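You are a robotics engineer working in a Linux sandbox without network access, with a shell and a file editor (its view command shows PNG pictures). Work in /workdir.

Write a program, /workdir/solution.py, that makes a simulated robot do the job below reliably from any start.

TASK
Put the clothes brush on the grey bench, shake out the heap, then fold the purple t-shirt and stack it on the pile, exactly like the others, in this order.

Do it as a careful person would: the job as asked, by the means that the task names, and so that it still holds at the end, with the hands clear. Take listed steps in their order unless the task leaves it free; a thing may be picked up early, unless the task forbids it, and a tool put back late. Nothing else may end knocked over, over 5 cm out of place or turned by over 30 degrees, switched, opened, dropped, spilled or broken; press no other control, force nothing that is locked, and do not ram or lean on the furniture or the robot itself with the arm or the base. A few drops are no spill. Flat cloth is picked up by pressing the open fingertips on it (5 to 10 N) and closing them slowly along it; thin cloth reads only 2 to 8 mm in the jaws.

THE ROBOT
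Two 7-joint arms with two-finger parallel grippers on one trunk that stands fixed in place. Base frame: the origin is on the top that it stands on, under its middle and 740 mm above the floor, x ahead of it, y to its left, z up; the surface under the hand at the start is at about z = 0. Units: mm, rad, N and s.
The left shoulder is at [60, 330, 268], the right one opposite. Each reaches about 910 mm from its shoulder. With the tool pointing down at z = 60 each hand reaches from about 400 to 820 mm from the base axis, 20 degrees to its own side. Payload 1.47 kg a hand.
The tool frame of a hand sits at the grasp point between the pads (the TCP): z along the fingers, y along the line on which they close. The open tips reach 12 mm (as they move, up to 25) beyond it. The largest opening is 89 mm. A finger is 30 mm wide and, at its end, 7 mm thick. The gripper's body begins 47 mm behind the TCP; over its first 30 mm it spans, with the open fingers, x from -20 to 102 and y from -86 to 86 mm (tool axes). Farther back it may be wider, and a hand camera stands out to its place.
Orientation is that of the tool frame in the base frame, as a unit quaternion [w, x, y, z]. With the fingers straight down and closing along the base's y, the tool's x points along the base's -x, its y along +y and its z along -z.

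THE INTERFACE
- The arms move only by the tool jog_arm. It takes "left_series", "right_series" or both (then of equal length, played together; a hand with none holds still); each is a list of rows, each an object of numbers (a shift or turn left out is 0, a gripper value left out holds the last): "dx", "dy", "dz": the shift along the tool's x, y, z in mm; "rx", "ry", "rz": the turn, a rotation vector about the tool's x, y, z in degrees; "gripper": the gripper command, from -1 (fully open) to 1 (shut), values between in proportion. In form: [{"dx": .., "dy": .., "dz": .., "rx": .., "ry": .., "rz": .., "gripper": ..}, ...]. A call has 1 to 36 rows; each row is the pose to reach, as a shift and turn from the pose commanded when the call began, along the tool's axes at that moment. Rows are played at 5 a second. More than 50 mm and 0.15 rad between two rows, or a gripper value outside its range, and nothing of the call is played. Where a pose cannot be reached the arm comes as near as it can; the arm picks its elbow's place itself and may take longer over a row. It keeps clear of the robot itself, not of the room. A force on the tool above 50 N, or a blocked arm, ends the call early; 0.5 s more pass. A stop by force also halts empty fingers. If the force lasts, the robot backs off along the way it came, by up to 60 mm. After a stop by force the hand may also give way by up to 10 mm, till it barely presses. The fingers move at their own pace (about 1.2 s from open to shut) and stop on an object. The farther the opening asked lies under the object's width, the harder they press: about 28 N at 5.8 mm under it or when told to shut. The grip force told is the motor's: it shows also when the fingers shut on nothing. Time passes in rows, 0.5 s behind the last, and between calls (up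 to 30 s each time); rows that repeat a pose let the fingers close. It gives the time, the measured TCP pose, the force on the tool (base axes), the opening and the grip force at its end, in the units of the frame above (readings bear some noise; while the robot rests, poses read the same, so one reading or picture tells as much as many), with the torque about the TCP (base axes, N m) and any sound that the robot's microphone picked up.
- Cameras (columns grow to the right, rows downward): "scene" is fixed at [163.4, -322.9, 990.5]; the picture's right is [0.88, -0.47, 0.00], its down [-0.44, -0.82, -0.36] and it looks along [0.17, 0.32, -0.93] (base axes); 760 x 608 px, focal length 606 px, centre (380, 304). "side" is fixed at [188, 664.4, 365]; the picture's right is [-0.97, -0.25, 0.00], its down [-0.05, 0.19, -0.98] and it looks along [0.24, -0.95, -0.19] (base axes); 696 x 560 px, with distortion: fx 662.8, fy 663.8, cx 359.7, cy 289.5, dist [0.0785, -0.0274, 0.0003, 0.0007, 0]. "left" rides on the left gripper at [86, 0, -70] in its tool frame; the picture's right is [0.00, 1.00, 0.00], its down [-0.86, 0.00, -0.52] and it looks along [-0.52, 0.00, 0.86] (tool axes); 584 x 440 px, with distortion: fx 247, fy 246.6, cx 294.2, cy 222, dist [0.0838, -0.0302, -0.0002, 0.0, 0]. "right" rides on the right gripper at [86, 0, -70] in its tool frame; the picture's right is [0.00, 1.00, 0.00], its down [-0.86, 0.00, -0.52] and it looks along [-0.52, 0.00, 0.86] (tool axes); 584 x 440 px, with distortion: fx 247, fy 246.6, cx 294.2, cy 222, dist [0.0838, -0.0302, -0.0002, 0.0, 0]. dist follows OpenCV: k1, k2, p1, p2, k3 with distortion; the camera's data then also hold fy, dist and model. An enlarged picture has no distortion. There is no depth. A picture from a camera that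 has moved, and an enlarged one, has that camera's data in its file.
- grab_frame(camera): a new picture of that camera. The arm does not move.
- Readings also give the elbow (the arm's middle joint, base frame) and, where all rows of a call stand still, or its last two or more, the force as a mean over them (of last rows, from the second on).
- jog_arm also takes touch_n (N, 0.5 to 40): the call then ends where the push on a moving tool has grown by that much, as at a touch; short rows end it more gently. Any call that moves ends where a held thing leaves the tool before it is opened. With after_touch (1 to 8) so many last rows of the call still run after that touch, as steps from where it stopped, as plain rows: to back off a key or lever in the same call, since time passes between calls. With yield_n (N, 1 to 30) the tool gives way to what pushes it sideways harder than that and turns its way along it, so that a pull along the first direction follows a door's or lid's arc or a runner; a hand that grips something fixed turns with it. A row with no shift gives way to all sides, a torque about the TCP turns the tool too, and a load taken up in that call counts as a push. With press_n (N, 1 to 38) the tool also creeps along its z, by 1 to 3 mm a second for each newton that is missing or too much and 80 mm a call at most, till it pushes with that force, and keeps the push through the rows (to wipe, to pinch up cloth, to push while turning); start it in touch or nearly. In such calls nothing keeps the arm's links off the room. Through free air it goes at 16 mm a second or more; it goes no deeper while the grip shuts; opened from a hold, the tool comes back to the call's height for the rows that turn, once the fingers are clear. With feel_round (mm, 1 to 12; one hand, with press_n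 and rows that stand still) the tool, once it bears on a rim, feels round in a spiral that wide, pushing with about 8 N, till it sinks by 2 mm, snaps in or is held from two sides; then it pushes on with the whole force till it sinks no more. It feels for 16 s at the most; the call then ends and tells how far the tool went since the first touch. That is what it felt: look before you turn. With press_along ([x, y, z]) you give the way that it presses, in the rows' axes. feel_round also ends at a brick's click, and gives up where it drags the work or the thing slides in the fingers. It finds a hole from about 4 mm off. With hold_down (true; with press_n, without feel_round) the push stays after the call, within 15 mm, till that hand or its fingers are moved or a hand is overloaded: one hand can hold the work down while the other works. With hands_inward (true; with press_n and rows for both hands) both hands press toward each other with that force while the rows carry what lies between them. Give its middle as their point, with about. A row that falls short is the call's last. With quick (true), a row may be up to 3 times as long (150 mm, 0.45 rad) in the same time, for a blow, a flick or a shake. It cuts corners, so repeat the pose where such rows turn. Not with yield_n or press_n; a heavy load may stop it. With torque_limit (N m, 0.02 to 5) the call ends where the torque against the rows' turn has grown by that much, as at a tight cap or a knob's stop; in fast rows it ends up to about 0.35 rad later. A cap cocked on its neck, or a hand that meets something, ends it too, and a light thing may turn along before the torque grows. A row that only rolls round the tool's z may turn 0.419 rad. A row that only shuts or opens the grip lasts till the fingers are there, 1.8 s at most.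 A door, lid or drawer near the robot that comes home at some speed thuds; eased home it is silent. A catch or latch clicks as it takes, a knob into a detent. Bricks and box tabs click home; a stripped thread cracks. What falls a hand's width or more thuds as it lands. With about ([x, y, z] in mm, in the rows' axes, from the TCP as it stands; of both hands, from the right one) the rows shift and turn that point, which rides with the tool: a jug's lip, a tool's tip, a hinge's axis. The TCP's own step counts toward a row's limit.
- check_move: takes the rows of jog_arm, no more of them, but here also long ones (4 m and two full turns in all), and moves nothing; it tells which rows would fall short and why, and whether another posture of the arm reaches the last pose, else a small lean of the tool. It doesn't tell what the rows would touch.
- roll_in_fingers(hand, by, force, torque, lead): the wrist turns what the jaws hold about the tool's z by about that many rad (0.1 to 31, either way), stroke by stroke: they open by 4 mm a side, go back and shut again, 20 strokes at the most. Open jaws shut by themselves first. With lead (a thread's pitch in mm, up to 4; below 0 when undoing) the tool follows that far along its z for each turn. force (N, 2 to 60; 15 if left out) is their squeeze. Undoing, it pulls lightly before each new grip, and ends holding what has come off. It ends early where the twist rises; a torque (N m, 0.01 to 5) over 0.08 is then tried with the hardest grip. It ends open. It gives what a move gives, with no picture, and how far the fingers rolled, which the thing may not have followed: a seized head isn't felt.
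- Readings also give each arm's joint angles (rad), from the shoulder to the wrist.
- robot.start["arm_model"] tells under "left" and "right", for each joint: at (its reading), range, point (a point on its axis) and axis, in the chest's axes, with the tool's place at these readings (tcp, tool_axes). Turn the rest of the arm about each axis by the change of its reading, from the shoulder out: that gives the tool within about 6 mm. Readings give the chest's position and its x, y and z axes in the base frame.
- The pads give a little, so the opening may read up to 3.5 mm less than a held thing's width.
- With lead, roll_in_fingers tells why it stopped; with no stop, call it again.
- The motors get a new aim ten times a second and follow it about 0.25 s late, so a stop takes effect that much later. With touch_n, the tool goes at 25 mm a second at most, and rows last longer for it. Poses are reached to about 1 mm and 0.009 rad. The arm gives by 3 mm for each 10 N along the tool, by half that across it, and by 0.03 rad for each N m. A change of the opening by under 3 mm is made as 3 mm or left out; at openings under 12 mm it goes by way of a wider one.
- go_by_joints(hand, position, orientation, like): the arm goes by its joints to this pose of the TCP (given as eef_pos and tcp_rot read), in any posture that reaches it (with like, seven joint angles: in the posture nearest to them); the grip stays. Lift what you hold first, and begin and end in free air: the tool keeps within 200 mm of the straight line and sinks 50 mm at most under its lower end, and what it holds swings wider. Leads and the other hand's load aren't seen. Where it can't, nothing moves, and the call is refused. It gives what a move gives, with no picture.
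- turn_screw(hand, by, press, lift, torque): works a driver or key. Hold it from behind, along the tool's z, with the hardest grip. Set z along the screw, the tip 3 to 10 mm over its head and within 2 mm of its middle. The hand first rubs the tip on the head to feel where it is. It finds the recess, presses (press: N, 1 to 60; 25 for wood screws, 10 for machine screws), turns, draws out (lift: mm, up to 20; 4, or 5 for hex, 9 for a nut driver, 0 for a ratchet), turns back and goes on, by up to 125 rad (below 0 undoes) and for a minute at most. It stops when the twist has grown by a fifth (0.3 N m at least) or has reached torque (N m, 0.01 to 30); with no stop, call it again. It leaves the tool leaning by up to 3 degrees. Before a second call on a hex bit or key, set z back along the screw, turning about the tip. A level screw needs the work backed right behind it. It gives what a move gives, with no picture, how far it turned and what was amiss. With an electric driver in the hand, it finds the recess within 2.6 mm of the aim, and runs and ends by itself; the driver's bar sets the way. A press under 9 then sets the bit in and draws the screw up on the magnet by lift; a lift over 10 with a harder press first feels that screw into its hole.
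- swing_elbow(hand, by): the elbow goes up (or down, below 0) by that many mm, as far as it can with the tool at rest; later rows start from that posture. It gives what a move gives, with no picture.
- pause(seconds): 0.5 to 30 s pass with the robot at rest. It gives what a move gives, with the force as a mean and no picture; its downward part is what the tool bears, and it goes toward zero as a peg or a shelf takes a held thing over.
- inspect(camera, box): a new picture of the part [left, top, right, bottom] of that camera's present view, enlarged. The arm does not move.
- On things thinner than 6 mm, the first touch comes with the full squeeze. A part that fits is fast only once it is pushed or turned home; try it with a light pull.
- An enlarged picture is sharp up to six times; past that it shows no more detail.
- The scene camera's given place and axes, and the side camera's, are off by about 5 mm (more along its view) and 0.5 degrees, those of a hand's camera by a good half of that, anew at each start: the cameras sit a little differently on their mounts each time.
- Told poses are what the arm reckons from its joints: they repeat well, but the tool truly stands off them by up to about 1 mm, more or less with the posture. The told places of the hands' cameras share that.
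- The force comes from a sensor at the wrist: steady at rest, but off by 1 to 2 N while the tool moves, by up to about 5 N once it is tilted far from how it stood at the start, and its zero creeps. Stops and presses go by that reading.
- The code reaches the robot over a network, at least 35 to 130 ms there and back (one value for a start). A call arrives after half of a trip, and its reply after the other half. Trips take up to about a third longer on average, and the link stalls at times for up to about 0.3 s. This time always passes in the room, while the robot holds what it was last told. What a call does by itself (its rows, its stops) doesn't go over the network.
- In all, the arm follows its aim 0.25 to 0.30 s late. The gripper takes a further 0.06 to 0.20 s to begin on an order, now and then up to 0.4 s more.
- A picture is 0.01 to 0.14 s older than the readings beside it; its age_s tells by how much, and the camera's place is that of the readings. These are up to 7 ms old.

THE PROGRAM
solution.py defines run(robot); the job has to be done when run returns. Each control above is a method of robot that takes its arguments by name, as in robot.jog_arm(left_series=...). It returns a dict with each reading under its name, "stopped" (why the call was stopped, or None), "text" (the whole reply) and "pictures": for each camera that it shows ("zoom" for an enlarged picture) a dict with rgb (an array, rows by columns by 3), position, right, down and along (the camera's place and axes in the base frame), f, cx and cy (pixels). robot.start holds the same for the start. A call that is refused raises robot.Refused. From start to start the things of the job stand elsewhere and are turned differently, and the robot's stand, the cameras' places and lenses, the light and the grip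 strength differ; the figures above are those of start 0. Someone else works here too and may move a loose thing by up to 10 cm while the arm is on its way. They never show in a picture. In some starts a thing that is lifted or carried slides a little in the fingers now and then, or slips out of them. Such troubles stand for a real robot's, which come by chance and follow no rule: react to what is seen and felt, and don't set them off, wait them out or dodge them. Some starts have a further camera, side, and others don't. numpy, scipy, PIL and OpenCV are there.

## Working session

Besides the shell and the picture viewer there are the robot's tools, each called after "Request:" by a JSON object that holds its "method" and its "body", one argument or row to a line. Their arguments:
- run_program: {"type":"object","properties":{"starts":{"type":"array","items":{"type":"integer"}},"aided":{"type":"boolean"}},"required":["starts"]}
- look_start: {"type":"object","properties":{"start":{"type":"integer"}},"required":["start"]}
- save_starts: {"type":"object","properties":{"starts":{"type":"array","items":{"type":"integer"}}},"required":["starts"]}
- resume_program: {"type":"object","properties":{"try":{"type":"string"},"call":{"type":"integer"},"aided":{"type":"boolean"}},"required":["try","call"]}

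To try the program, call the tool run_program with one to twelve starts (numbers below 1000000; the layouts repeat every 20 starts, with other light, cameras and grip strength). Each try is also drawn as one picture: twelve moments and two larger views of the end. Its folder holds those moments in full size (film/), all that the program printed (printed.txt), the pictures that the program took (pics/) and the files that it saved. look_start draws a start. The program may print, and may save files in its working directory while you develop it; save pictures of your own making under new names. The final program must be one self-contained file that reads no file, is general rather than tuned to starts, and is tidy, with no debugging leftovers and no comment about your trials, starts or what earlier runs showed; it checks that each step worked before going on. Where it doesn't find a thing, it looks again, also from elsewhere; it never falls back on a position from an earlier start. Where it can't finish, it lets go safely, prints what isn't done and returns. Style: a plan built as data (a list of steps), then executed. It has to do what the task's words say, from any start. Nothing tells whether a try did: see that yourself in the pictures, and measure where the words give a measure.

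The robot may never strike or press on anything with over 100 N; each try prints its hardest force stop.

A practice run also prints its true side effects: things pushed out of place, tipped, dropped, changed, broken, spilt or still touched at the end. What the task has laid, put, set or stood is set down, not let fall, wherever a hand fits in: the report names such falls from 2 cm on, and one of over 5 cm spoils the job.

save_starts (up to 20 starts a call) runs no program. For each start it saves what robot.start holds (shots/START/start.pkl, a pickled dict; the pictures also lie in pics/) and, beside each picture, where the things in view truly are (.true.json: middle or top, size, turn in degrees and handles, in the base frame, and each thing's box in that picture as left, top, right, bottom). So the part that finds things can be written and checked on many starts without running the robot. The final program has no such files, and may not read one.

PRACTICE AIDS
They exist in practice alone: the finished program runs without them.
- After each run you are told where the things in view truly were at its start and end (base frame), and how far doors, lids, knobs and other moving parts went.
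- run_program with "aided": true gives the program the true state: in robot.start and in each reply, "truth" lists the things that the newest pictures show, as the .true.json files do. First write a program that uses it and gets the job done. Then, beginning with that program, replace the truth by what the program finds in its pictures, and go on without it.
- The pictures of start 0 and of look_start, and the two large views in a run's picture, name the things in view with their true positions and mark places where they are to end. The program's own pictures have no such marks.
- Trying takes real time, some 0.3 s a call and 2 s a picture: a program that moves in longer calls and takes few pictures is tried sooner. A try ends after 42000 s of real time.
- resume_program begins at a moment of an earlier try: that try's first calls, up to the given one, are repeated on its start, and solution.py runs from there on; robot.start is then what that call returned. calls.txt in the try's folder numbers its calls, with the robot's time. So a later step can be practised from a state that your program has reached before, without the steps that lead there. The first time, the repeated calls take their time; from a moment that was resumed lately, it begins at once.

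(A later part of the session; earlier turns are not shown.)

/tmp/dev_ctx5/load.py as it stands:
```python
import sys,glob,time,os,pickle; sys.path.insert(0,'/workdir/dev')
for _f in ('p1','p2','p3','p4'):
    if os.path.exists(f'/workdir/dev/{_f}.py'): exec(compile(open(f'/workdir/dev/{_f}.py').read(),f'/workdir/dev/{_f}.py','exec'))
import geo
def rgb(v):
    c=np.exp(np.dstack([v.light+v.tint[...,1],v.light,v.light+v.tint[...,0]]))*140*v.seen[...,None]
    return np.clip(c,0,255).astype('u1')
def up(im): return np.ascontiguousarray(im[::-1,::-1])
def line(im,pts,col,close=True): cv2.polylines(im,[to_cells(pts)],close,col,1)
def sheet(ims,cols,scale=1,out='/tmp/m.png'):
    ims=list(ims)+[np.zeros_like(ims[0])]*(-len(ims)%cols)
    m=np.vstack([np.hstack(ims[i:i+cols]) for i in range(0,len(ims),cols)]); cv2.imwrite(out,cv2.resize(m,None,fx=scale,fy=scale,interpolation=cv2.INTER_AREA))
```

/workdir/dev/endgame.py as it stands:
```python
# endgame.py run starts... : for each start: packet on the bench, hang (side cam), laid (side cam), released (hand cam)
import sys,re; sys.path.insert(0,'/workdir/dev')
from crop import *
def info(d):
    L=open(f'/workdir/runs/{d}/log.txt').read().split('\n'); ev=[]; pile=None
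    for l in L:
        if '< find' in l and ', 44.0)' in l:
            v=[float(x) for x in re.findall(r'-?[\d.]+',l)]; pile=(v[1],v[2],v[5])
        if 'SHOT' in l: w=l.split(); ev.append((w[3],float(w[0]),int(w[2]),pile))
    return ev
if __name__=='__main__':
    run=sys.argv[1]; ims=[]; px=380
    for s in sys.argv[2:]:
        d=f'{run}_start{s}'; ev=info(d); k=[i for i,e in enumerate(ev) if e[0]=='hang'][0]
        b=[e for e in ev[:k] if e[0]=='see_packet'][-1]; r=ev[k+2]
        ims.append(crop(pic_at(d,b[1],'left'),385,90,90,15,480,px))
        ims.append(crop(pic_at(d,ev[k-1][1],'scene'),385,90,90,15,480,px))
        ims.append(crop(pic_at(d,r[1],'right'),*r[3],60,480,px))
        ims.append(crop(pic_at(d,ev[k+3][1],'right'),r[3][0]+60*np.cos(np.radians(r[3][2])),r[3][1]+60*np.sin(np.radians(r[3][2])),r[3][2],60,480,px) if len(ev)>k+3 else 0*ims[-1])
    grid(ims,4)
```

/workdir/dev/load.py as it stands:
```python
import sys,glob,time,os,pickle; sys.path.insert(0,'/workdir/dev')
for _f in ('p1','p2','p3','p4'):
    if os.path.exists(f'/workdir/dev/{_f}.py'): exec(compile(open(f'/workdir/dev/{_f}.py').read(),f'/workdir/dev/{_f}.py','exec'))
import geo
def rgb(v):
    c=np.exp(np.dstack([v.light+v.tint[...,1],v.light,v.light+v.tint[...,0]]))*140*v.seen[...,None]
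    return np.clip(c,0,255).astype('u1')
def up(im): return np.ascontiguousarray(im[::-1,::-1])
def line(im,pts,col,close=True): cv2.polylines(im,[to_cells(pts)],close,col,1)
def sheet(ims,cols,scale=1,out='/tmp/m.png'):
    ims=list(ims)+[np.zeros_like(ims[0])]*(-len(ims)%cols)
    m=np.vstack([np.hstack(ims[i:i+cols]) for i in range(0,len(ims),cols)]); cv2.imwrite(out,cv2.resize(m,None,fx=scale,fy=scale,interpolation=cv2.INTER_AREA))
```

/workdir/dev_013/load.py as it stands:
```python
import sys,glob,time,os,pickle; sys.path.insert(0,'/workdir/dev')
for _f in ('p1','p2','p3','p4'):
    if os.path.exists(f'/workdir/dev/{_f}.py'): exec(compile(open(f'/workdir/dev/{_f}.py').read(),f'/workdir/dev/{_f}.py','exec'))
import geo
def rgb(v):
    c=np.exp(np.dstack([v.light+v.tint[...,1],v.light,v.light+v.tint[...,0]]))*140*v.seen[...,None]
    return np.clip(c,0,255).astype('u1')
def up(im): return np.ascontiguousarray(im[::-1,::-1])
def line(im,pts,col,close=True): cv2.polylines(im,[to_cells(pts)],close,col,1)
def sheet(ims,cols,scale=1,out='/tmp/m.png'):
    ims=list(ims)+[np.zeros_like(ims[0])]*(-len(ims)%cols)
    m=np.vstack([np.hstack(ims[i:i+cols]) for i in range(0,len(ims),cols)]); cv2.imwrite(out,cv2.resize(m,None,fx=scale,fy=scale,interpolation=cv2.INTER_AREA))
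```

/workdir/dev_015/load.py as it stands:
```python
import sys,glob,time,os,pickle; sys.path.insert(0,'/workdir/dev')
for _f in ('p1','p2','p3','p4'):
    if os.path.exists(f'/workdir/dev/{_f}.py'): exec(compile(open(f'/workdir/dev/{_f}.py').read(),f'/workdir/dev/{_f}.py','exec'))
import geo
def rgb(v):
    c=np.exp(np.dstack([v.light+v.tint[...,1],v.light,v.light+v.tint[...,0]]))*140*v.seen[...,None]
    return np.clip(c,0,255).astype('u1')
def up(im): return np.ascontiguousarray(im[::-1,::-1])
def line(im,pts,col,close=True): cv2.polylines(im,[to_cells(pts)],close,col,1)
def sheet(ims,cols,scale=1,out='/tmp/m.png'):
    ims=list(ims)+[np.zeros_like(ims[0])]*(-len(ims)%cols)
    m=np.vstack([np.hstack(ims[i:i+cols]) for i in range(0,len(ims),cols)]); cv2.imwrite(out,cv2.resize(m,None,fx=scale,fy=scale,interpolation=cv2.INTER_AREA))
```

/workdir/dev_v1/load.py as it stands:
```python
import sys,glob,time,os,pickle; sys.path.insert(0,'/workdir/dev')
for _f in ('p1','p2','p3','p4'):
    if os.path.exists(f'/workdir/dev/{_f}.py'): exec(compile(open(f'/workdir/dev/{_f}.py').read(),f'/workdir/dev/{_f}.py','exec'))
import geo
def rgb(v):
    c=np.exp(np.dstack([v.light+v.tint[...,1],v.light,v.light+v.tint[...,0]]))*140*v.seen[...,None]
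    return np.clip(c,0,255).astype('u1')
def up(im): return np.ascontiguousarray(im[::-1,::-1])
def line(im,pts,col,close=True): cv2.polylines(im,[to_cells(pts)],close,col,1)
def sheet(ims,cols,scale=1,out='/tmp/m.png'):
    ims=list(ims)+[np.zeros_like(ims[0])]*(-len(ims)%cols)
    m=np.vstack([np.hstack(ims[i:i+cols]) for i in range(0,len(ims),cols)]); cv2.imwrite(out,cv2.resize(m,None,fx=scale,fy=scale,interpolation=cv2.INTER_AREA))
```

View /tmp/m.png

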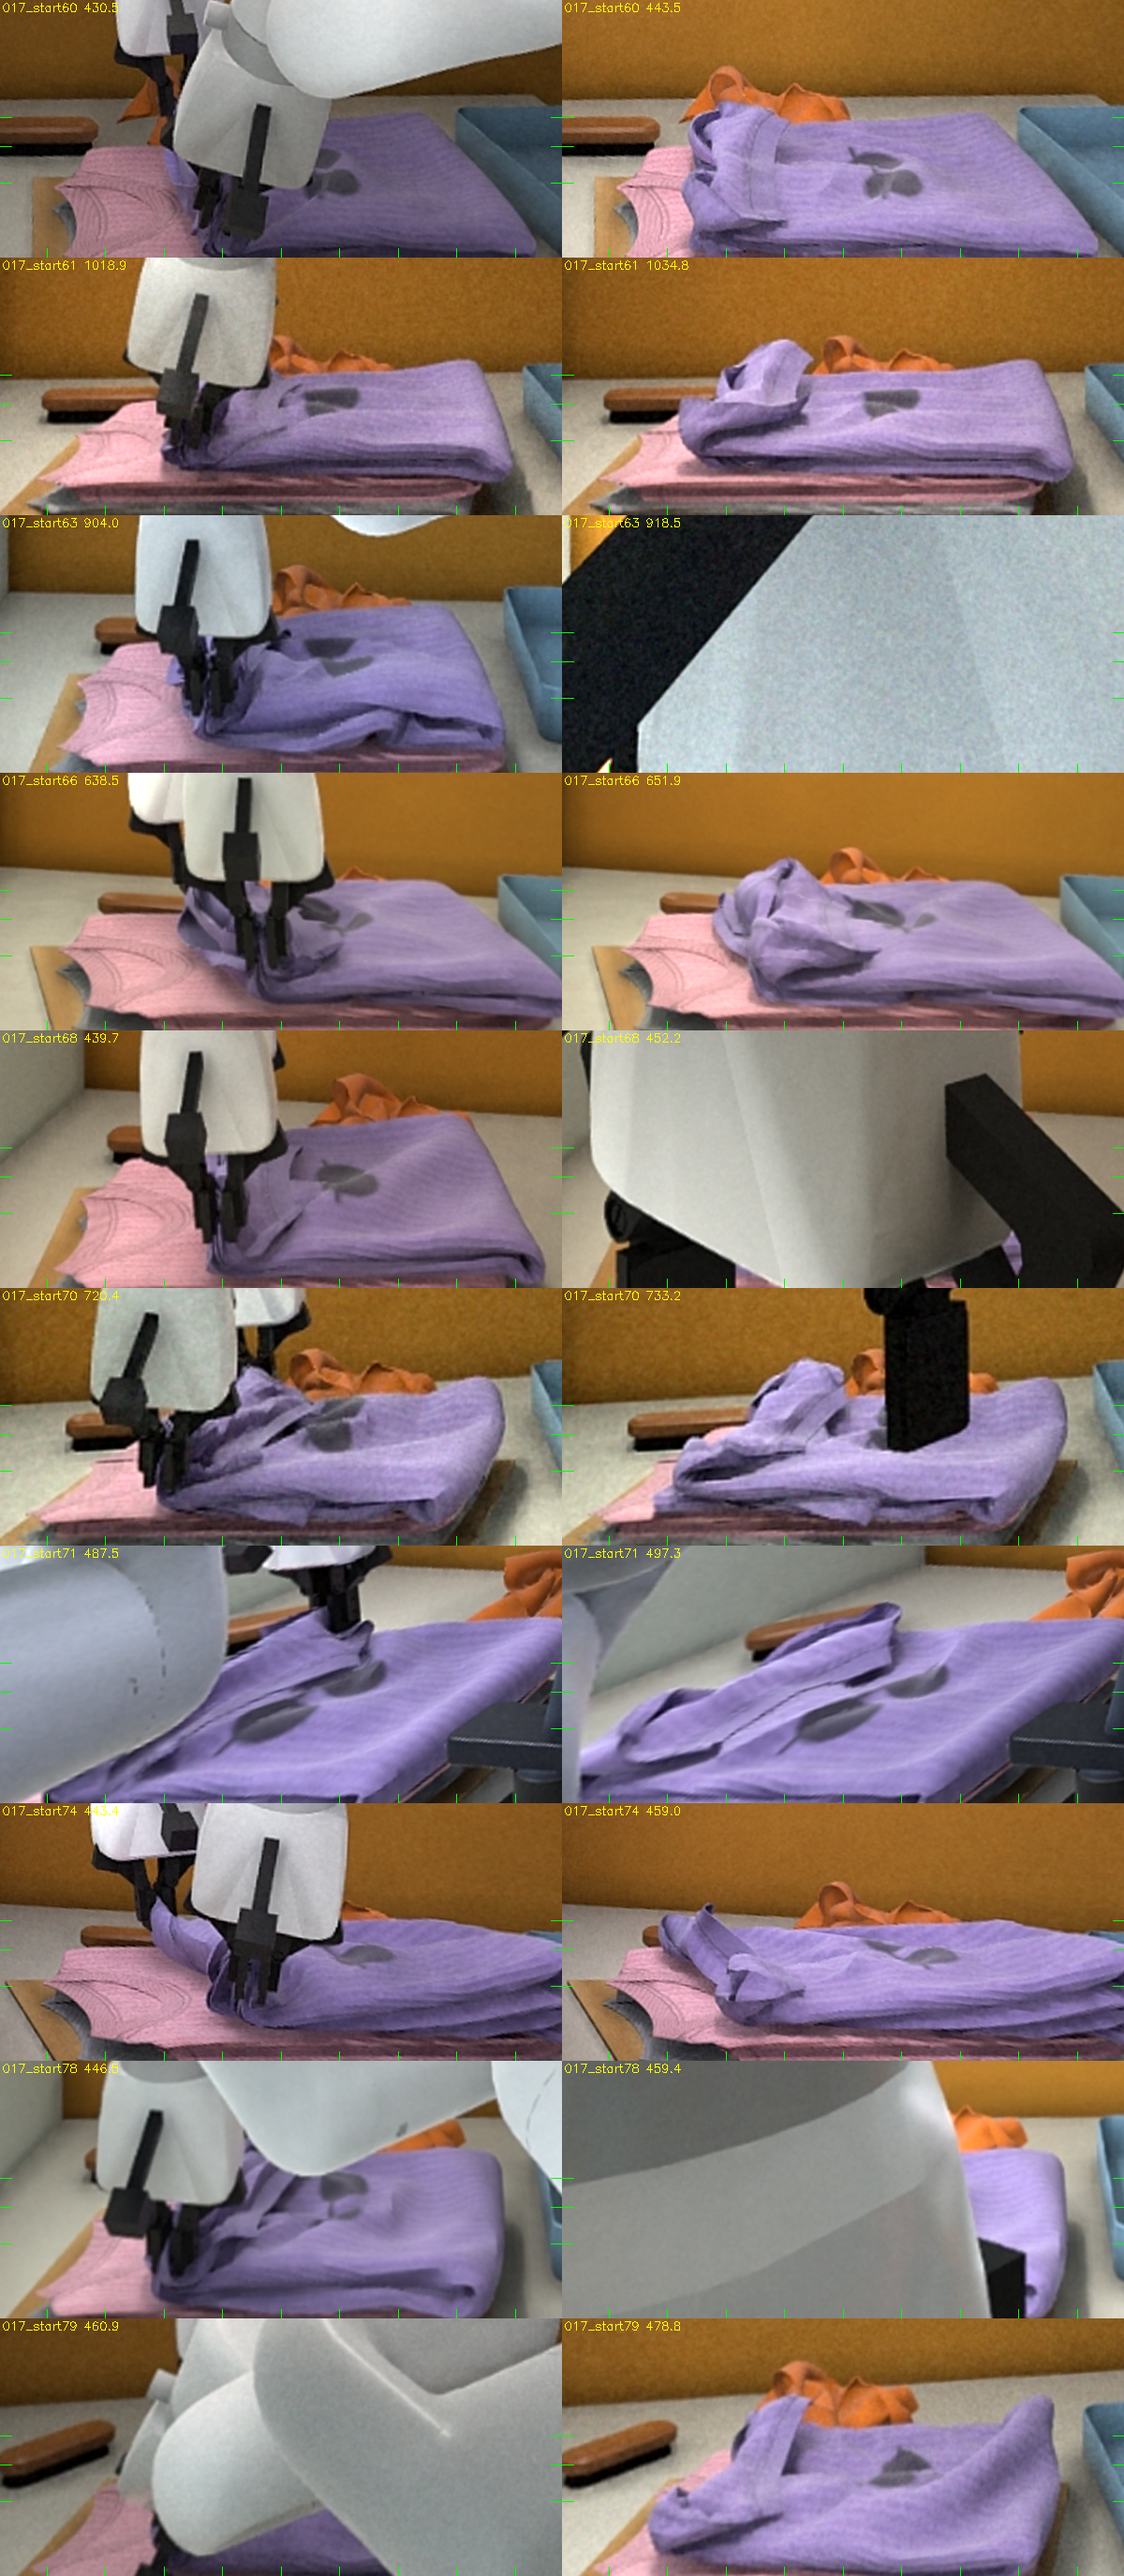

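```bash
cd /workdir; cat dev/p1.py
```

```text
"""Put the clothes brush on the bench, shake out the purple t-shirt, fold it and stack it on the pile.

All lengths are mm and all angles degrees, in the robot's base frame.
"""
import contextlib
import itertools
import math
import re
from dataclasses import dataclass

import cv2
import numpy as np
from scipy.spatial import cKDTree
from scipy.spatial.transform import Rotation, Slerp


class Trouble(Exception):
    """A step did not work."""


# ---------------------------------------------------------------- plane geometry

def direction(angle):
    return np.stack([np.cos(np.radians(angle)), np.sin(np.radians(angle))], axis=-1)


def bearing(vector):
    vector = np.asarray(vector)
    return np.degrees(np.arctan2(vector[..., 1], vector[..., 0]))


def length(vector):
    return np.linalg.norm(vector, axis=-1)


def wrap(angle, about=0.0, period=360.0):
    return about + (angle - about + period / 2) % period - period / 2


def turned(points, angle):
    c, s = direction(angle)
    return np.asarray(points) @ np.array([[c, s], [-s, c]])


@dataclass
class Box:
    """A rectangle seen from above; size[0] is measured along its angle."""
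    middle: np.ndarray
    size: tuple
    angle: float

    def at(self, along, across=0.0):
        return self.middle + turned([along, across], self.angle)

    def local(self, points):
        return turned(np.asarray(points) - self.middle, -self.angle)

    def corners(self):
        return np.array([self.at(a * self.size[0] / 2, b * self.size[1] / 2)
                         for a, b in ((1, 1), (1, -1), (-1, -1), (-1, 1))])

    def distance(self, points):
        """How far points lie outside the rectangle; below zero inside it."""
        beyond = np.abs(self.local(points)) - np.array(self.size) / 2
        return length(np.maximum(beyond, 0)) + np.minimum(beyond.max(axis=-1), 0)


# ---------------------------------------------------------------- the arms and the room
# A pose is [x, y, z, heading, lean, tilt, slant, opening] of the point between the fingertips. The
# heading is the side on which the hand camera stands, so the jaws close across it. The lean tips the
# fingers away from the shoulder, which lengthens the reach and draws the camera back from the wall.
# The tilt tips them toward the heading. The slant tips them to its left, and so lowers the right one.

HANDS = ("left", "right")
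SIDE = {"left": 1, "right": -1}
SHOULDER = {hand: np.array([60.0, 330.0 * SIDE[hand], 268.0]) for hand in HANDS}
FOOT_RADIUS, FOOT_HEIGHT = 72.0, 330.0
TIP = 22.0                      # fingertips beyond the TCP
FINGER = 7.0                    # thick, at its end
FINGER_REACH = ([15, 30, 45, 60, 75, 89], [24.7, 24.6, 23.1, 20.6, 16.9, 12.0])     # opening, tips beyond the TCP
WIDE_OPEN = 89.0
UPRIGHT = {"tilt": 0, "slant": 0}
WRIST_BACK, WRIST_IN, WRIST_REACH = 269.0, 76.0, (185.0, 632.0)
UPPER_ARM, FOREARM, ELBOW_ROOM = 298.0, 351.0, 140.0
ROLL_RANGE = 150.0              # heading to either side of the arm's own direction
HULL = np.array([               # balls around the hand: tool x, y, z from the fingertips, and radius
    [0, 0, -20, 18], [0, 58, -85, 30], [0, -58, -85, 30], [92, 0, -95, 36], [0, 0, -160, 52], [0, 0, -285, 62]])
FINGERS_DOWN = Rotation.from_euler("x", 180, degrees=True)
BENCH_SIZE = (780.0, 1380.0)
SHELF_DEPTH, SHELF_HEIGHT = 315.0, 690.0
FAST, STEADY, SLOW, GENTLE = 110.0, 48.0, 25.0, 11.0    # mm a row
JAW_STEP = 11.0                 # mm of opening a row


def outward(hand, position):
    return bearing(np.asarray(position)[..., :2] - SHOULDER[hand][:2])


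def orientation(hand, poses):
    out = outward(hand, poses)
    angles = np.stack([out, -poses[..., 4], poses[..., 3] - out], axis=-1)
    return Rotation.from_euler("ZYZ", angles, degrees=True) * FINGERS_DOWN * tipped(poses[..., 5:7])


def tipped(tilt_and_slant):
    return Rotation.from_euler("XY", np.asarray(tilt_and_slant)[..., ::-1], degrees=True)


def heading_along(hand, position, axis):
    """Of the two headings along an axis, the one that rolls the wrist less."""
    return float(wrap(axis, outward(hand, position) + 10, 180))


@dataclass
class Room:
    """The edges of the bench. Walls stand behind it and to its right, and a shelf hangs over it."""
    near: float
    back: float
    right: float
    left: float

    def beyond(self, places):
        """How far places lie off the bench."""
        x, y = places[..., 0], places[..., 1]
        return np.maximum.reduce([self.near - x, x - self.back, self.right - y, y - self.left])

    def leeway(self, hand):
        """How far an elbow may stray to the side."""
        return min(150, SHOULDER[hand][1] - self.right - 135)

    def margins(self, hand, poses):
        """What is left of the arm's reach and of its distance from the room: as it folds up, and as it stretches out."""
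        turns = orientation(hand, poses)
        flange = poses[:, :3] - SHOULDER[hand] - turns.apply([0, 0, WRIST_BACK])
        fingers, out = turns.apply([0, 0, 1]), flange[:, :2] / length(flange[:, :2])[:, None]
        ahead = length(flange[:, :2]) + WRIST_IN * fingers[:, 2]
        up = flange[:, 2] - WRIST_IN * (fingers[:, :2] * out).sum(axis=1)
        stretch = np.hypot(ahead, up)
        bend = np.arccos(np.clip((stretch ** 2 + UPPER_ARM ** 2 - FOREARM ** 2) / (2 * stretch * UPPER_ARM), -1, 1))
        elbow_y = SHOULDER[hand][1] + UPPER_ARM * np.cos(np.arctan2(up, ahead) + bend) * out[:, 1]
        x, y, z = (poses[:, :3, None] + turns.as_matrix() @ HULL[:, :3].T).transpose(1, 0, 2)
        shelf = np.maximum(self.back - SHELF_DEPTH - x, SHELF_HEIGHT - z)
        other_foot = np.sqrt((x - SHOULDER[hand][0]) ** 2 + (y + SHOULDER[hand][1]) ** 2 + np.maximum(z - FOOT_HEIGHT, 0) ** 2)
        clear = np.minimum.reduce([self.back - 8 - x, y - self.right - 8, shelf, other_foot - FOOT_RADIUS]) - HULL[:, 3]
        return (np.minimum(stretch - WRIST_REACH[0], elbow_y - self.right - ELBOW_ROOM),
                np.minimum(WRIST_REACH[1] - stretch, clear.min(axis=1)))

    def lean(self, hand, poses):
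        """For each pose the lean nearest to its own that fits, and the margin there."""
        poses = np.atleast_2d(np.asarray(poses, float))
        changes = np.array(sorted(range(-30, 91, 2), key=abs), float)
        trial = np.repeat(poses, len(changes), axis=0)
        trial[:, 4] = np.clip(trial[:, 4] + np.tile(changes, len(poses)), -20, 90)
        folding, stretching = (margin.reshape(len(poses), -1) for margin in self.margins(hand, trial))
        margin = np.minimum(folding, stretching)
        margin[np.outer(np.where(folding[:, 0] < 0, 1, -1), changes) > 0] = -math.inf
        best = np.arange(len(poses)), np.argmax(np.minimum(margin, 0), axis=1)
        return trial[:, 4].reshape(margin.shape)[best], margin[best]

    def strain(self, hand, place, heading, z=5.0):
        """How awkward it is to set both fingertips down at a place; infinite where they can't be."""
        lean, margin = (value[0] for value in self.lean(hand, [*place, z, heading, 0, 0, 0]))
        roll = wrap(heading - outward(hand, place))
        slant = abs(lean * math.sin(math.radians(roll)))
        crowded = length(place) < 130 or min(length(place - SHOULDER[other][:2]) for other in HANDS) < 160
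        if margin < 0 or crowded or lean > 44 or slant > 9 or abs(roll) > ROLL_RANGE:
            return math.inf
        return abs(lean) + 2 * slant


def round_the_shoulder(hand, poses):
    """A straight run of poses, bent outward where it cuts close to the arm's own shoulder."""
    offsets = poses[:, :2] - SHOULDER[hand][:2]
    radii = length(offsets)
    least = np.minimum(np.linspace(radii[0], radii[-1], len(poses)), 330)
    poses[:, :2] += offsets * np.maximum(least / radii - 1, 0)[:, None]
    return poses


def changed(values, names, change):
    """A copy of a vector with the named entries of a waypoint put in."""
    values = values.copy()
    for name, index in names.items():
        if name in change:
            values[index] = change[name]
    return values


class Linkage:
    """An arm's joints. The robot follows the tool with the least change of them, so the elbow creeps sideways."""

    def __init__(self, hand, start):
        model = start["arm_model"][hand]
        self.hand, self.zero, self.axes = hand, np.array(model["at"]), np.array(model["axis"])
        self.points = np.array([*model["point"], model["tcp"]]) + [0, 0, SHOULDER[hand][2]]
        self.tool = Rotation.from_matrix(np.transpose(model["tool_axes"])).as_matrix()

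    def forward(self, angles):
        """A point of each joint and the TCP, the joints' axes, and the tool's axes."""
        turns = list(itertools.accumulate(Rotation.from_rotvec(self.axes * (angles - self.zero)[:, None]).as_matrix(), np.matmul))
        links = np.einsum("nij,nj->ni", turns, np.diff(self.points, axis=0))
        return np.cumsum([self.points[0], *links], axis=0), np.einsum("nij,nj->ni", turns, self.axes), turns[-1] @ self.tool

    def follow(self, angles, position, turn, steps=4, free=True):
        for _ in range(steps):
            points, axes, tool = self.forward(angles)
            error = [*(position - points[-1]) / 300, *Rotation.from_matrix(turn.as_matrix() @ tool.T).as_rotvec()]
            rates = np.vstack([np.cross(axes, points[-1] - points[:-1]).T / 300, axes.T]) * free
            step = rates.T @ np.linalg.solve(rates @ rates.T + 1e-3 * np.eye(6), error)
            angles = angles + step / max(1, np.abs(step).max() / 0.2)
        return angles

    def upright(self, position, turn):
        """The posture for a pose of the TCP with the elbow up and the wrist in the middle of its range."""
        out, side = outward(self.hand, position - turn.apply([0, 0, 247])), SIDE[self.hand]
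        roll = wrap(bearing(turn.apply([0, 1, 0])) + 90 - out)
        guess = np.array([-side * math.radians(out), -0.2, 0, 1.9, 0, 1.4, side * math.radians(roll)])
        return self.follow(guess, position, turn, steps=30, free=np.arange(7) != 2)

    def drift(self, angles):
        """How far the elbow stands aside of the arm's direction, and how far the shoulder is turned off it."""
        points, _, tool = self.forward(np.asarray(angles))
        out = outward(self.hand, points[-1] - 247 * tool[:, 2])
        return (abs((points[3] - SHOULDER[self.hand])[:2] @ direction(out + 90)),
                abs(math.degrees(angles[0]) + SIDE[self.hand] * out))


class Arms:
    """Moves the hands through waypoints. A waypoint is a dict of the values that change."""
    POSE = {"place": slice(0, 2), "z": 2, "heading": 3, "lean": 4, "tilt": 5, "slant": 6, "opening": 7}
    BAR = {"place": slice(0, 2), "z": slice(2, 4), "angle": 4, "width": 5, "slant": 6, "opening": 7}

    def __init__(self, robot):
        self.robot = robot
        self.now = robot.start
        self.linkages = {hand: Linkage(hand, robot.start) for hand in HANDS}
        self.room = None
        self.opening = dict.fromkeys(HANDS, WIDE_OPEN)
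        self.tilt_and_slant = dict.fromkeys(HANDS, (0.0, 0.0))
        self.holding = set()

    def tcp(self, hand):
        w, x, y, z = self.now[hand + "_tcp_rot"]
        return np.array(self.now[hand + "_eef_pos"], float), Rotation.from_quat([x, y, z, w])

    def gap(self, hand):
        return self.now[hand + "_finger_gap"]

    def pose(self, hand):
        position, turn = self.tcp(hand)
        tip = position + turn.apply([0, 0, TIP])
        turn = turn * tipped(self.tilt_and_slant[hand]).inv()
        fingers, out = turn.apply([0, 0, 1]), outward(hand, tip)
        lean = math.degrees(math.atan2(fingers[:2] @ direction(out), -fingers[2]))
        upright = Rotation.from_euler("YZ", [lean, -out], degrees=True) * turn
        heading = out + bearing(upright.apply([1, 0, 0]))
        return np.array([*tip, heading, lean, *self.tilt_and_slant[hand], self.opening[hand]])

    def bar(self):
        """Both hands as the ends of a bar: middle, both heights, angle from right to left, width, slant, opening."""
        left, right = self.pose("left"), self.pose("right")
        span = left[:3] - right[:3]
        return np.array([*(left[:2] + right[:2]) / 2, left[2], right[2], wrap(bearing(span), 90), length(span), *left[6:]])

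    def unwind(self, hand, position, turn):
        self.now = self.robot.go_by_joints(hand=hand, position=position.tolist(), orientation=np.roll(turn.as_quat(), 1).tolist(),
                                           like=self.linkages[hand].upright(position, turn).tolist())

    def wound(self, hand, angles, position, turn):
        """Above 1 where the elbow has crept too far, and the hand is in free air to set that right."""
        aside, off = self.linkages[hand].drift(angles)
        return max(aside / self.room.leeway(hand) / 0.5, off / 55) * (position[2] > 120 and turn.apply([0, 0, 1])[2] < -0.72)

    def keep_elbow_up(self, hand):
        """Else the elbow would meet the wall or the other arm in the end."""
        position, turn = self.tcp(hand)
        with contextlib.suppress(self.robot.Refused):
            if self.linkages[hand].drift(self.now[hand + "_joint angles"])[0] > 85 and hand in self.holding:
                self.now = self.robot.swing_elbow(hand=hand, by=200)
            if self.wound(hand, self.now[hand + "_joint angles"], position, turn) > (1.3 if hand == "left" and len(self.holding) == 2 else 0.85):
                self.unwind(hand, position, turn)

    def move(self, paths, speed=FAST, **options):
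        """Play a list of waypoints for each hand named in paths."""
        here = {hand: self.pose(hand) for hand in paths}
        legs = []
        for step in itertools.zip_longest(*paths.values(), fillvalue={}):
            goal = {hand: changed(here[hand], self.POSE, {"lean": 0, **change}) for hand, change in zip(paths, step)}
            for hand, pose in goal.items():
                pose[3] = wrap(pose[3], outward(hand, pose))
            legs.append(({hand: round_the_shoulder(hand, np.linspace(here[hand], goal[hand], 24)) for hand in paths},
                         min(change.get("speed", speed) for change in step)))
            here = goal
        return self.play(legs, **options)

    def carry(self, path, speed=STEADY, **options):
        """Play waypoints of the bar between the hands; the hands turn with it."""
        first = here = self.bar()
        start = {hand: self.pose(hand) for hand in HANDS}
        legs = []
        for change in path:
            goal = changed(here, self.BAR, change)
            bars = np.linspace(here, goal, 24)
            level = np.sqrt(np.maximum(bars[:, 5] ** 2 - (bars[:, 2] - bars[:, 3]) ** 2, 1))
            half = direction(bars[:, 4]) * level[:, None] / 2
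            leg = {}
            for index, hand in enumerate(HANDS):
                place = bars[:, :2] + SIDE[hand] * half
                heading = start[hand][3] + bars[:, 4] - first[4]
                out = outward(hand, place - WRIST_BACK * np.sin(np.radians(bars[:, 6:7])) * direction(heading + 90))
                lean_and_tilt = np.linspace([0, 0] if legs else start[hand][4:6], 0, len(bars))
                leg[hand] = np.column_stack([place, bars[:, 2 + index], np.clip(heading, out - ROLL_RANGE, out + ROLL_RANGE),
                                             lean_and_tilt, bars[:, 6:]])
            legs.append((leg, change.get("speed", speed)))
            here = goal
        return self.play(legs, **options)

    def rows(self, legs):
        """Cut legs, each a dense run of poses with a speed, into rows of TCP position, turn and opening."""
        last = {hand: (*self.tcp(hand), self.opening[hand]) for hand in legs[0][0]}
        rows = []
        for leg, speed in legs:
            tracks, cost = {}, 1e-4
            for hand, poses in leg.items():
                poses = poses.copy()
                poses[:, 4] = self.room.lean(hand, poses)[0]
                turns = Rotation.concatenate([last[hand][1], orientation(hand, poses[1:])])
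                positions = np.vstack([last[hand][0], poses[1:, :3] - turns[1:].apply([0, 0, TIP])])
                swing = (turns[:-1].inv() * turns[1:]).magnitude() / (0.3 if speed > STEADY else 0.135)
                cost = np.maximum(cost, np.maximum(length(np.diff(positions, axis=0)) / speed, swing))
                tracks[hand] = positions, turns, last[hand][2], poses[-1, 7]
            spent = np.concatenate([[0], np.cumsum(cost)])
            count = math.ceil(max(spent[-1], *(abs(goal - start) / JAW_STEP - 0.5 for *_, start, goal in tracks.values())))
            for number, mark in enumerate(np.linspace(0, spent[-1], count + 1)[1:], 1):
                for hand, (positions, turns, start, goal) in tracks.items():
                    done = JAW_STEP * (number + 0.5) >= abs(goal - start)
                    last[hand] = (np.array([np.interp(mark, spent, axis) for axis in positions.T]), Slerp(spent, turns)(mark),
                                  goal if done else start + math.copysign(JAW_STEP * (number + 0.2), goal - start))
                rows.append(dict(last))
        return rows

    def send(self, rows, options):
        series = {}
        for hand in rows[0]:
            origin, turn = self.tcp(hand)
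            series[hand + "_series"] = [
                dict(zip(("dx", "dy", "dz", "rx", "ry", "rz", "gripper"),
                         map(float, [*turn.inv().apply(position - origin), *(turn.inv() * goal).as_rotvec(degrees=True),
                                     1 - 2 * opening / WIDE_OPEN])))
                for position, goal, opening in (row[hand] for row in rows)]
        self.now = self.robot.jog_arm(**series, **options)

    def play(self, legs, **options):
        """Run the legs and check the outcome. Returns whether a wanted touch ended them early."""
        rows = self.rows(legs)
        if max(speed for _, speed in legs) > STEADY:
            options["quick"] = True
        for hand, (_, _, opening) in rows[-1].items():
            self.opening[hand], self.tilt_and_slant[hand] = opening, legs[-1][0][hand][-1, 5:7]
            if opening > 0:
                self.holding.discard(hand)
        stalls = 0
        while stalls < 6:
            count, before = self.one_call(rows), len(rows)
            self.send(rows[:count], options)
            why = self.now["stopped"]
            if any(self.gap(hand) < 0.8 for hand in self.holding):
                raise Trouble("what was held slipped out of the fingers")
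            if why and "left the tool" not in why:
                if "touch_n" in options:
                    return True
                raise Trouble(f"the arm was stopped: {why}")
            if "press_n" in options:
                return False
            rows = self.left_over(rows, count, bool(why))
            stalls += len(rows) == before
            for hand in legs[0][0]:
                self.keep_elbow_up(hand)
            if not rows:
                return False
        raise Trouble("a hand does not get to its place")

    def one_call(self, rows):
        """How many rows can be played before an elbow has to be seen to."""
        angles = {hand: np.array(self.now[hand + "_joint angles"]) for hand in rows[0]}
        limits = {hand: max(1, self.wound(hand, angles[hand], *self.tcp(hand)) + 0.5) for hand in rows[0]}
        for count, row in enumerate(rows[:36], 1):
            for hand, (position, turn, _) in row.items():
                angles[hand] = self.linkages[hand].follow(angles[hand], position, turn)
                if count > 1 and self.wound(hand, angles[hand], position, turn) > limits[hand]:
                    return count
        return count

    def left_over(self, rows, count, stopped):
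        """The rows still to be played after a call. If one fell short, those after it are shifted by as much."""
        offsets = np.array([[self.tcp(hand)[0] - row[hand][0] for hand in row] for row in rows[:count]])
        away = length(offsets).max(axis=1)
        short = [int(re.findall(r"\d+", note)[0]) for name, note in self.now.items() if "out of reach" in name]
        if stopped:
            return rows[int(np.argmin(away)):]
        if not short:
            return rows[count - 1:] if len(rows) > count else []
        index = min(short) - 1
        if away[index] > 40:
            raise Trouble("a hand does not get to its place")
        return [{hand: (position + offset, turn, opening) for (hand, (position, turn, opening)), offset in zip(row.items(), offsets[index])}
                for row in rows[index + 1:]]
```

```bash
cd /workdir && awk '/===== stack/{p=1} p' runs/017_start68/log.txt | head -24 | cut -c1-420; grep -n "< find (Box.*44.0)" runs/017_start68/log.txt | tail -1; awk '$2>430 && $2<446' runs/017_start68/calls.txt | cut -c1-150; head -3 runs/017_start68/calls.txt | cut -c1-200; cat dev/replay.py | head -60
```

```text
 423.5 ===== stack it on the pile real 97 min
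 423.5 > touch_down (225.5, 280.7) 
 423.5 < touch_down -200.0
 431.3   jog 31 {}  | l [241, -156, 377, 97, 0] gap 9.9 g15.9 F[-0.2, -0.7, -0.7] e[194, 217, 509] q[0.5, 0.5, 0.5, 0.4, 2.8] | r [287, -378, 377, 100, 0] gap 10.4 g19.8 F[1.5, 2.4, -4.0] e[58, -392, 559] q[0.9, -0.3, -0.8, -0.2, -1.6]
 433.9 UNWIND right (-0.0, -0.2, -0.0, 1.8, -0.2, 2.2, -1.8)
 435.6   jog 6 {}  | l [200, -182, 379, 93, 2] gap 9.9 g16.0 F[-0.1, -1.0, -0.8] e[190, 205, 505] q[0.6, 0.5, 0.6, 0.4, 2.9] | r [242, -405, 379, 101, -1] gap 10.4 g20.3 F[1.6, 2.4, -3.9] e[13, -331, 562] q[-0.0, -0.3, -0.1, -0.2, -1.9]
 435.6 SHOT 19 hang
 435.6 TRUE {centre: [-206.0, -2.0], corners: [[-236.0, 124.0], [-239.0, -148.0], [-178.0, -146.0], [-165.0, 128.0]], top_z: 405.0, own_corners: [[-187.0, 64.0], [-179.0, -64.0], [-214.0, 46.0], [-186.0, -2.0]], lies_open: 0.1, neck: [-247.0, 6.0]}
 435.6 TRUE pink [2.4, 0.7] -0.5
 439.7   jog 16 {}  | l [441, -137, 73, 93, 0] gap 9.9 g15.3 F[-1.8, -1.6, 1.2] e[232, 193, 469] q[0.6, 0.7, 0.3, -0.2, 2.6] | r [485, -359, 73, 101, 0] gap 10.4 g20.4 F[-1.3, 1.8, -0.1] e[148, -332, 552] q[0.0, 0.1, -0.1, -0.0, -1.8]
 439.7 SHOT 20 laid
 439.7 TRUE {centre: [-45.0, -4.0], corners: [[-199.0, 128.0], [-185.0, -159.0], [52.0, -148.0], [53.0, 134.0]], top_z: 106.0, own_corners: [[54.0, 63.0], [53.0, -63.0], [15.0, 44.0], [21.0, -2.0]], lies_open: 0.2, neck: [-7.0, 11.0]}
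 439.7 TRUE pink [2.4, 0.7] -0.5
 443.4   jog 11 {}  | l [514, -125, 170, 93, 0] gap 55.7 g0.0 F[0.1, -0.3, -0.2] e[231, 193, 469] q[0.6, 0.7, 0.3, -0.2, 2.5] | r [558, -347, 173, 101, 1] gap 56.3 g0.0 F[-0.2, 0.8, -1.0] e[147, -331, 553] q[0.0, 0.1, -0.1, 0.0, -1.8]
 443.4 ===== square it up real 109 min
 443.4 > edges_on_pile () 
 446.7   jog 8 {quick: True}  | l [334, 517, 290, 56, 0] gap 88.8 g0.0 F[0.0, 0.1, 0.1] e[-59, 353, 540] q[0.0, -0.6, -0.5, -0.2, 0.6]
 448.9 UNWIND left (-0.6, -0.5, 0.0, 2.3, 0.0, 1.4, 0.4)
 450.1   jog 2 {quick: True}  | l [270, 590, 310, 51, 0] gap 88.8 g0.1 F[0.1, -0.1, -0.3] e[-21, 280, 550] q[-0.7, -0.5, -0.2, -0.1, 0.1]
 452.2   jog 7 {quick: True}  | r [394, -262, 371, 11, 22] gap 88.8 g0.1 F[-0.5, 0.3, -0.3] e[-114, -307, 508] q[-0.1, -0.8, 0.2, 0.2, -0.2]
 452.2 SHOT 21 see_packet
 452.2 TRUE {centre: [-40.0, -5.0], corners: [[-199.0, 128.0], [-186.0, -159.0], [105.0, -146.0], [84.0, 126.0]], top_z: 110.0, own_corners: [[82.0, 63.0], [95.0, -58.0], [16.0, 44.0], [22.0, -3.0]], lies_open: 0.2, neck: [24.0, -2.0]}
 452.2 TRUE pink [2.4, 0.7] -0.5
 452.2 < edges_on_pile [-195.1, 113.7, -152.5, 135.1]
255: 409.5 < find (Box([417.8, -257.2], (340.9, 274.6), 10.5), 44.0)
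239 431.3 s jog_arm
240 433.9 s go_by_joints
241 435.6 s jog_arm
242 435.7 s grab_frame
243 435.7 s grab_frame
244 435.8 s grab_frame
245 435.8 s grab_frame
246 439.7 s jog_arm
247 439.7 s grab_frame
248 439.8 s grab_frame
249 439.8 s grab_frame
250 439.9 s grab_frame
251 443.4 s jog_arm
1 4.0 s go_by_joints
2 7.4 s go_by_joints
3 7.5 s grab_frame
# cases(run) -> dicts with shirt, hold, room, pile, truth, step, for each FIT of a run (cached Shirt objects)
from load import *
import ast,re,types
def _pics(d):
    T=[float(l.split()[1]) for l in open(d+'/calls.txt') if 'grab_frame' in l]
    fs=sorted((f for f in glob.glob(f'{d}/pics/*.png') if '/000_' not in f),key=lambda f:int(f.split('/')[-1].split('_')[0]))
    return [(t,f) for t,f in zip(T,fs) if 'left' in f or 'right' in f]
def cases(run,starts=None):
    for d in sorted(glob.glob(f'/workdir/runs/{run}_start*')):
        s=int(d.split('start')[-1])
        if starts and s not in starts: continue
        P=_pics(d); room=find_room(View([geo.loadpic(f) for _,f in P[:2]],0.,None)); hold=pile=true=None; last=0; step=lay=''
        links=pickle.load(open(d+'/links.pkl','rb')) if os.path.exists(d+'/links.pkl') else None
        for l in open(d+'/log.txt'):
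            if not l.split() or not l.split()[0][0].isdigit(): continue
            t=float(l.split()[0])
            if '=====' in l: step=l.split('=====')[1].split('real')[0].strip()
            if '> lay_' in l: lay=l.split()[2]
            if '< find (' in l and l.strip().endswith('44.0)'):
                v=ast.literal_eval(l.split('< find ')[1].replace('Box',''))[0]; pile=Box(np.array(v[0]),PACKET,v[2])
            if '> note_hold' in l:
                v=ast.literal_eval(l.split('note_hold ')[1].strip()); tr=np.array([v[2],0.]); sl=v[3] if len(v)>3 else 0.
                hold=Hold(np.array(v[0])-sl*tr+np.outer([1,-1],[0,v[1]/2]),tr,sl); last=t
            if '=====' in l and 'spread' in l: last=max(last,t-.1)
            if 'TRUE {' in l: true=ast.literal_eval(re.sub(r'(\w+):',r'"\1":',l.split('TRUE ')[1]))
            if ' FIT ' in l:
                n=int(l.split()[2]); key=f'/tmp/rp/{run}_{s}_{n}.pkl'; os.makedirs('/tmp/rp',exist_ok=True)
                if not os.path.exists(key):
                    idx=[i for i,(a,f) in enumerate(P) if last<a<t+.6]
                    v=View([{**geo.loadpic(P[i][1]),'links':links[i] if links else ()} for i in idx],5.,room)
                    v.light,v.tint,v.kind=v.light.astype('f2'),v.tint.astype('f2'),v.kind.astype('u1'); pickle.dump(v.__dict__|{'room':None},open(key,'wb'))
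                v=View.__new__(View); v.__dict__=pickle.load(open(key,'rb')); v.room=room; v.light,v.tint=v.light.astype('f4'),v.tint.astype('f4'); last=t+.6
                yield types.SimpleNamespace(s=s,n=n,t=t,view=v,hold=hold,room=room,pile=pile,true=true,step=step,lay=lay)
def job_for(c):
    j=Job.__new__(Job); j.room,j.pile,j.hold,j.corner=c.room,c.pile,c.hold,None
    j.lane=(c.pile.corners()[:,1].max()+10,c.room.left-5); j.hem_y=max(j.lane[0]+22,min(-130,c.room.left-650))
    j.fit=Fit.best(Shirt(c.view),c.hold); return j
def draw(c,j,marks=(),text=''):
    f=j.fit; im=rgb(c.view); im=np.clip(im*1.3,0,255).astype('u1')
    for part,col in ((f.main,(0,255,0)),(f.flap,(255,200,0))):
        for p in to_cells(part.place(SEAM)[f.flat(part)>0]): im[p[1],p[0]]=col
    for p,col in marks: cv2.circle(im,to_cells(p).tolist(),5,col,2)
    a,b=to_cells([130,j.hem_y-130]),to_cells([c.room.back+10,j.hem_y+720]); im=up(im[a[1]:b[1],a[0]:b[0]]); im=np.vstack([im,np.zeros((260-len(im),im.shape[1],3),'u1')])[:,:338].copy()
    cv2.putText(im,f'{c.s}-{c.n} {f.score:.0f} {text}',(2,254),0,.45,(0,255,255)); return im
```

```bash
cd /workdir && cat dev/p2.py
```

```text
# ---------------------------------------------------------------- seeing
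# The hand cameras' pictures are laid onto a level plane: row and column of that map are x and y.

CELL = 2.5
MAP_ORIGIN = np.array([-200.0, -1100.0])
MAP = np.stack(np.meshgrid(np.arange(MAP_ORIGIN[0], 850, CELL), np.arange(MAP_ORIGIN[1], 950, CELL), indexing="ij"), -1)
COLOURS = {                     # log(red / green) and log(blue / green), less those of the bench
    "bench": (0.01, -0.01), "shirt": (0.13, 0.48), "pile": (0.39, 0.22), "tray": (-0.38, 0.29),
    "board": (0.24, -0.39), "brush": (0.36, -0.32), "rag": (0.75, -1.05)}
OPEN_FINGER = np.array([        # one finger and half the gripper in a picture, in focal lengths from its middle
    [0.55, 0.14], [0.37, 0.14], [0.32, 0.40], [0.48, 0.74], [0.0, 0.74], [0.0, 1.0], [1.3, 1.0], [1.25, 0.84], [0.93, 0.55]])
SHUT_FINGER = np.array([[0.0, 0.03], [0.14, 0.03], [0.3, 0.5], [0.75, 0.8], [0.8, 1.0], [0.0, 1.0]])


def disc(diameter):
    size = 2 * round(diameter / CELL / 2) + 1
    return cv2.getStructuringElement(cv2.MORPH_ELLIPSE, (size, size))


def opened(mask, diameter):
    return cv2.morphologyEx(mask.astype(np.uint8), cv2.MORPH_OPEN, disc(diameter)) > 0


def closed(mask, diameter):
    return cv2.morphologyEx(mask.astype(np.uint8), cv2.MORPH_CLOSE, disc(diameter)) > 0


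def grown(mask, by):
    return cv2.dilate(mask.astype(np.uint8), disc(2 * by)) > 0


def area(mask):
    return np.count_nonzero(mask) * CELL ** 2


def to_cells(points):
    """Places as the (column, row) pairs that OpenCV draws with."""
    return np.round((np.asarray(points) - MAP_ORIGIN) / CELL)[..., ::-1].astype(np.int32)


def value_at(layer, points):
    cells = np.clip(to_cells(points), 0, [layer.shape[1] - 1, layer.shape[0] - 1])
    return layer[cells[..., 1], cells[..., 0]]


def filled(outline):
    return cv2.fillPoly(np.zeros(MAP.shape[:2], np.uint8), [to_cells(outline)], 1) > 0


def outlines(mask):
    """The outer outlines of a mask's patches, the largest first."""
    found, _ = cv2.findContours(mask.astype(np.uint8), cv2.RETR_EXTERNAL, cv2.CHAIN_APPROX_NONE)
    return [MAP_ORIGIN + CELL * line[:, 0, ::-1] for line in sorted(found, key=cv2.contourArea, reverse=True)]


def box_round(points, near_angle=None):
    """The rectangle that fits an outline best, along its longer side or the side nearest a given angle."""
    def spread(angle):
        local = turned(points, -angle)
        low, high = np.percentile(local, [4, 96], axis=0)
        return np.minimum(np.abs(np.minimum(local - low, high - local).min(axis=1)), 12).mean(), angle, low, high
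    _, angle, low, high = min((spread(angle) for angle in np.arange(-45, 45, 0.5)), key=lambda fit: fit[0])
    middle, size = turned((low + high) / 2, angle), high - low
    crosswise = size[1] > size[0] if near_angle is None else abs(wrap(angle - near_angle, 0, 180)) > 45
    if crosswise:
        angle, size = angle + 90, size[::-1]
    return Box(middle, tuple(size), wrap(angle, near_angle or 0.0, 180))


def project(picture, points):
    """The pixels of points in a picture, and their place in focal lengths from its middle."""
    offset = (points - picture["position"]).astype(np.float32)
    depth = np.maximum(offset @ np.float32(picture["along"]), 1)
    x, y = offset @ np.float32(picture["right"]) / depth, offset @ np.float32(picture["down"]) / depth
    k1, k2 = picture.get("dist", (0, 0))[:2]
    square = np.minimum(x * x + y * y, 2.6)
    scale = 1 + k1 * square + k2 * square * square
    return (np.float32(picture["cx"] + picture["f"] * scale * x),
            np.float32(picture["cy"] + picture.get("fy", picture["f"]) * scale * y))


class View:
    """Hand camera pictures seen from above, as if everything lay at one height, or at those of a map.

    The top of a heap seems to lie beside it; carve keeps only what all pictures show as shirt.
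    """

    def __init__(self, pictures, z, room, carve=False, fingers_open=True):
        self.room = room
        on_bench = room.beyond(MAP) < 0 if room else True
        points = np.dstack([MAP, np.full(MAP.shape[:2], z)])
        layers, weights = [], []
        for picture in pictures:
            u, v = project(picture, points)
            colour = np.log(cv2.GaussianBlur(picture["rgb"].astype(np.float32), (0, 0), 0.7) + 2)
            layer = cv2.remap(colour, u, v, cv2.INTER_LINEAR)
            free = cv2.remap(self.unmasked(picture, fingers_open), u, v, cv2.INTER_NEAREST) > 0
            free &= ~self.behind(picture.get("links", ()), np.asarray(picture["position"]), np.min(z))
            weight = free / length(points - picture["position"])
            layers.append(layer - self.bench_colour(layer[weight * on_bench > 0.8 * np.max(weight * on_bench)]))
            blue = layers[-1][..., 2] - layers[-1][..., 1]
            weights.append(weight * np.where(carve & (np.abs(blue) < 0.12), 10, 1))
        best = np.argmax(weights, axis=0)
        colour = np.take_along_axis(np.array(layers), best[None, :, :, None], axis=0)[0]
        self.seen = np.max(weights, axis=0) > 0
        self.light = colour[..., 1]
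        self.tint = colour[..., [0, 2]] - colour[..., [1]]
        self.kind = np.argmin([self.unlike(np.float32(tint)) for tint in COLOURS.values()], axis=0)

    def unlike(self, tint):
        """The distance from a colour, which a camera may show somewhat paler or stronger."""
        strength = np.clip(self.tint @ tint / (tint @ tint), 0.8, 1.3)
        return length(self.tint - strength[..., None] * tint)

    @staticmethod
    def unmasked(picture, fingers_open):
        free = np.ones(picture["rgb"].shape[:2], np.uint8)
        for side in (1, -1):
            corners = (OPEN_FINGER if fingers_open else SHUT_FINGER) * [side, 1] * picture["f"] + [picture["cx"], picture["cy"]]
            cv2.fillPoly(free, [corners.astype(np.int32)], 0)
        return free

    @staticmethod
    def behind(links, eye, z):
        """Where the arms' links, given as points along them, hide the plane."""
        hidden = np.zeros(MAP.shape[:2], np.uint8)
        for point in links:
            if point[2] < eye[2] - 60:
                scale = (eye[2] - z) / (eye[2] - point[2])
                centre = eye[:2] + scale * (point[:2] - eye[:2])
                cv2.circle(hidden, to_cells(centre).tolist(), round(55 * scale / CELL), 1, -1)
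        return hidden > 0

    @staticmethod
    def bench_colour(samples):
        """The bench is the commonest grey among the brighter samples."""
        samples = samples[samples[:, 1] > np.percentile(samples[:, 1], 25)][::5]
        tint = samples[:, [0, 2]] - samples[:, [1]]
        grey = np.array([0.02, -0.08])
        for radius in (0.22, 0.14, 0.08):
            distance = length(tint - grey)
            near = distance <= max(radius, np.percentile(distance, 3))
            grey = np.median(tint[near], axis=0)
        return np.median(samples[near, 1]) + np.float32([grey[0], 0, grey[1]])

    def mask(self, colour):
        """Where a colour is seen, on the bench or over one of its open edges."""
        walled = (MAP[..., 0] > self.room.back + 15) | (MAP[..., 1] < self.room.right)
        return self.seen & (self.kind == list(COLOURS).index(colour)) & ~walled & (self.room.beyond(MAP) < 100)


def find_room(view):
    """The bench ends in a dark seam at the back wall, and in a change of colour at either side."""
    x, y = MAP[:, 0, 0], MAP[0, :, 1]
    ahead = np.abs(y) < 330
    rows = np.nonzero((x > 560) & (view.seen[:, ahead].mean(axis=1) > 0.7))[0]
    back = x[rows[np.argmin([np.median(view.light[row, ahead & view.seen[row]]) for row in rows])]] - 10
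    band = (x > back - 260) & (x < back - 40)
    layers = cv2.GaussianBlur(np.dstack([view.light, view.tint]), (0, 0), 1.5)
    slope = (np.gradient(layers, axis=1) * ~grown(~view.seen, 12)[..., None])[band].mean(axis=0)
    edge = length(slope) * (np.abs(y - 20) > 250)
    trials = np.arange(-400, 250, CELL)
    score = sum(np.interp(trials + side * BENCH_SIZE[1] / 2, y, edge, 0, 0) for side in (1, -1))
    middle = trials[np.argmax(score)]
    return Room(back - BENCH_SIZE[0], back, middle - BENCH_SIZE[1] / 2, middle + BENCH_SIZE[1] / 2)


def find_box(view, colour, size, tolerance):
    """The patch of a colour whose rectangle is most like the given size, or None."""
    mask = opened(closed(view.mask(colour), 8), min(28, size[1] / 2))
    boxes = []
    for line in outlines(mask)[:4]:
        if len(line) * CELL > size[0]:
            boxes.append(box_round(line[~value_at(grown(~view.seen, 6), line)] if len(line) > 200 else line))
    best = min(boxes, key=lambda box: np.abs(np.subtract(box.size, size)).max(), default=None)
    return best if best and np.abs(np.subtract(best.size, size)).max() < tolerance else None


def patch_middle(view, colour, otherwise):
    patches = outlines(opened(view.mask(colour), 20))
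    return (patches[0].min(axis=0) + patches[0].max(axis=0)) / 2 if patches else otherwise
```

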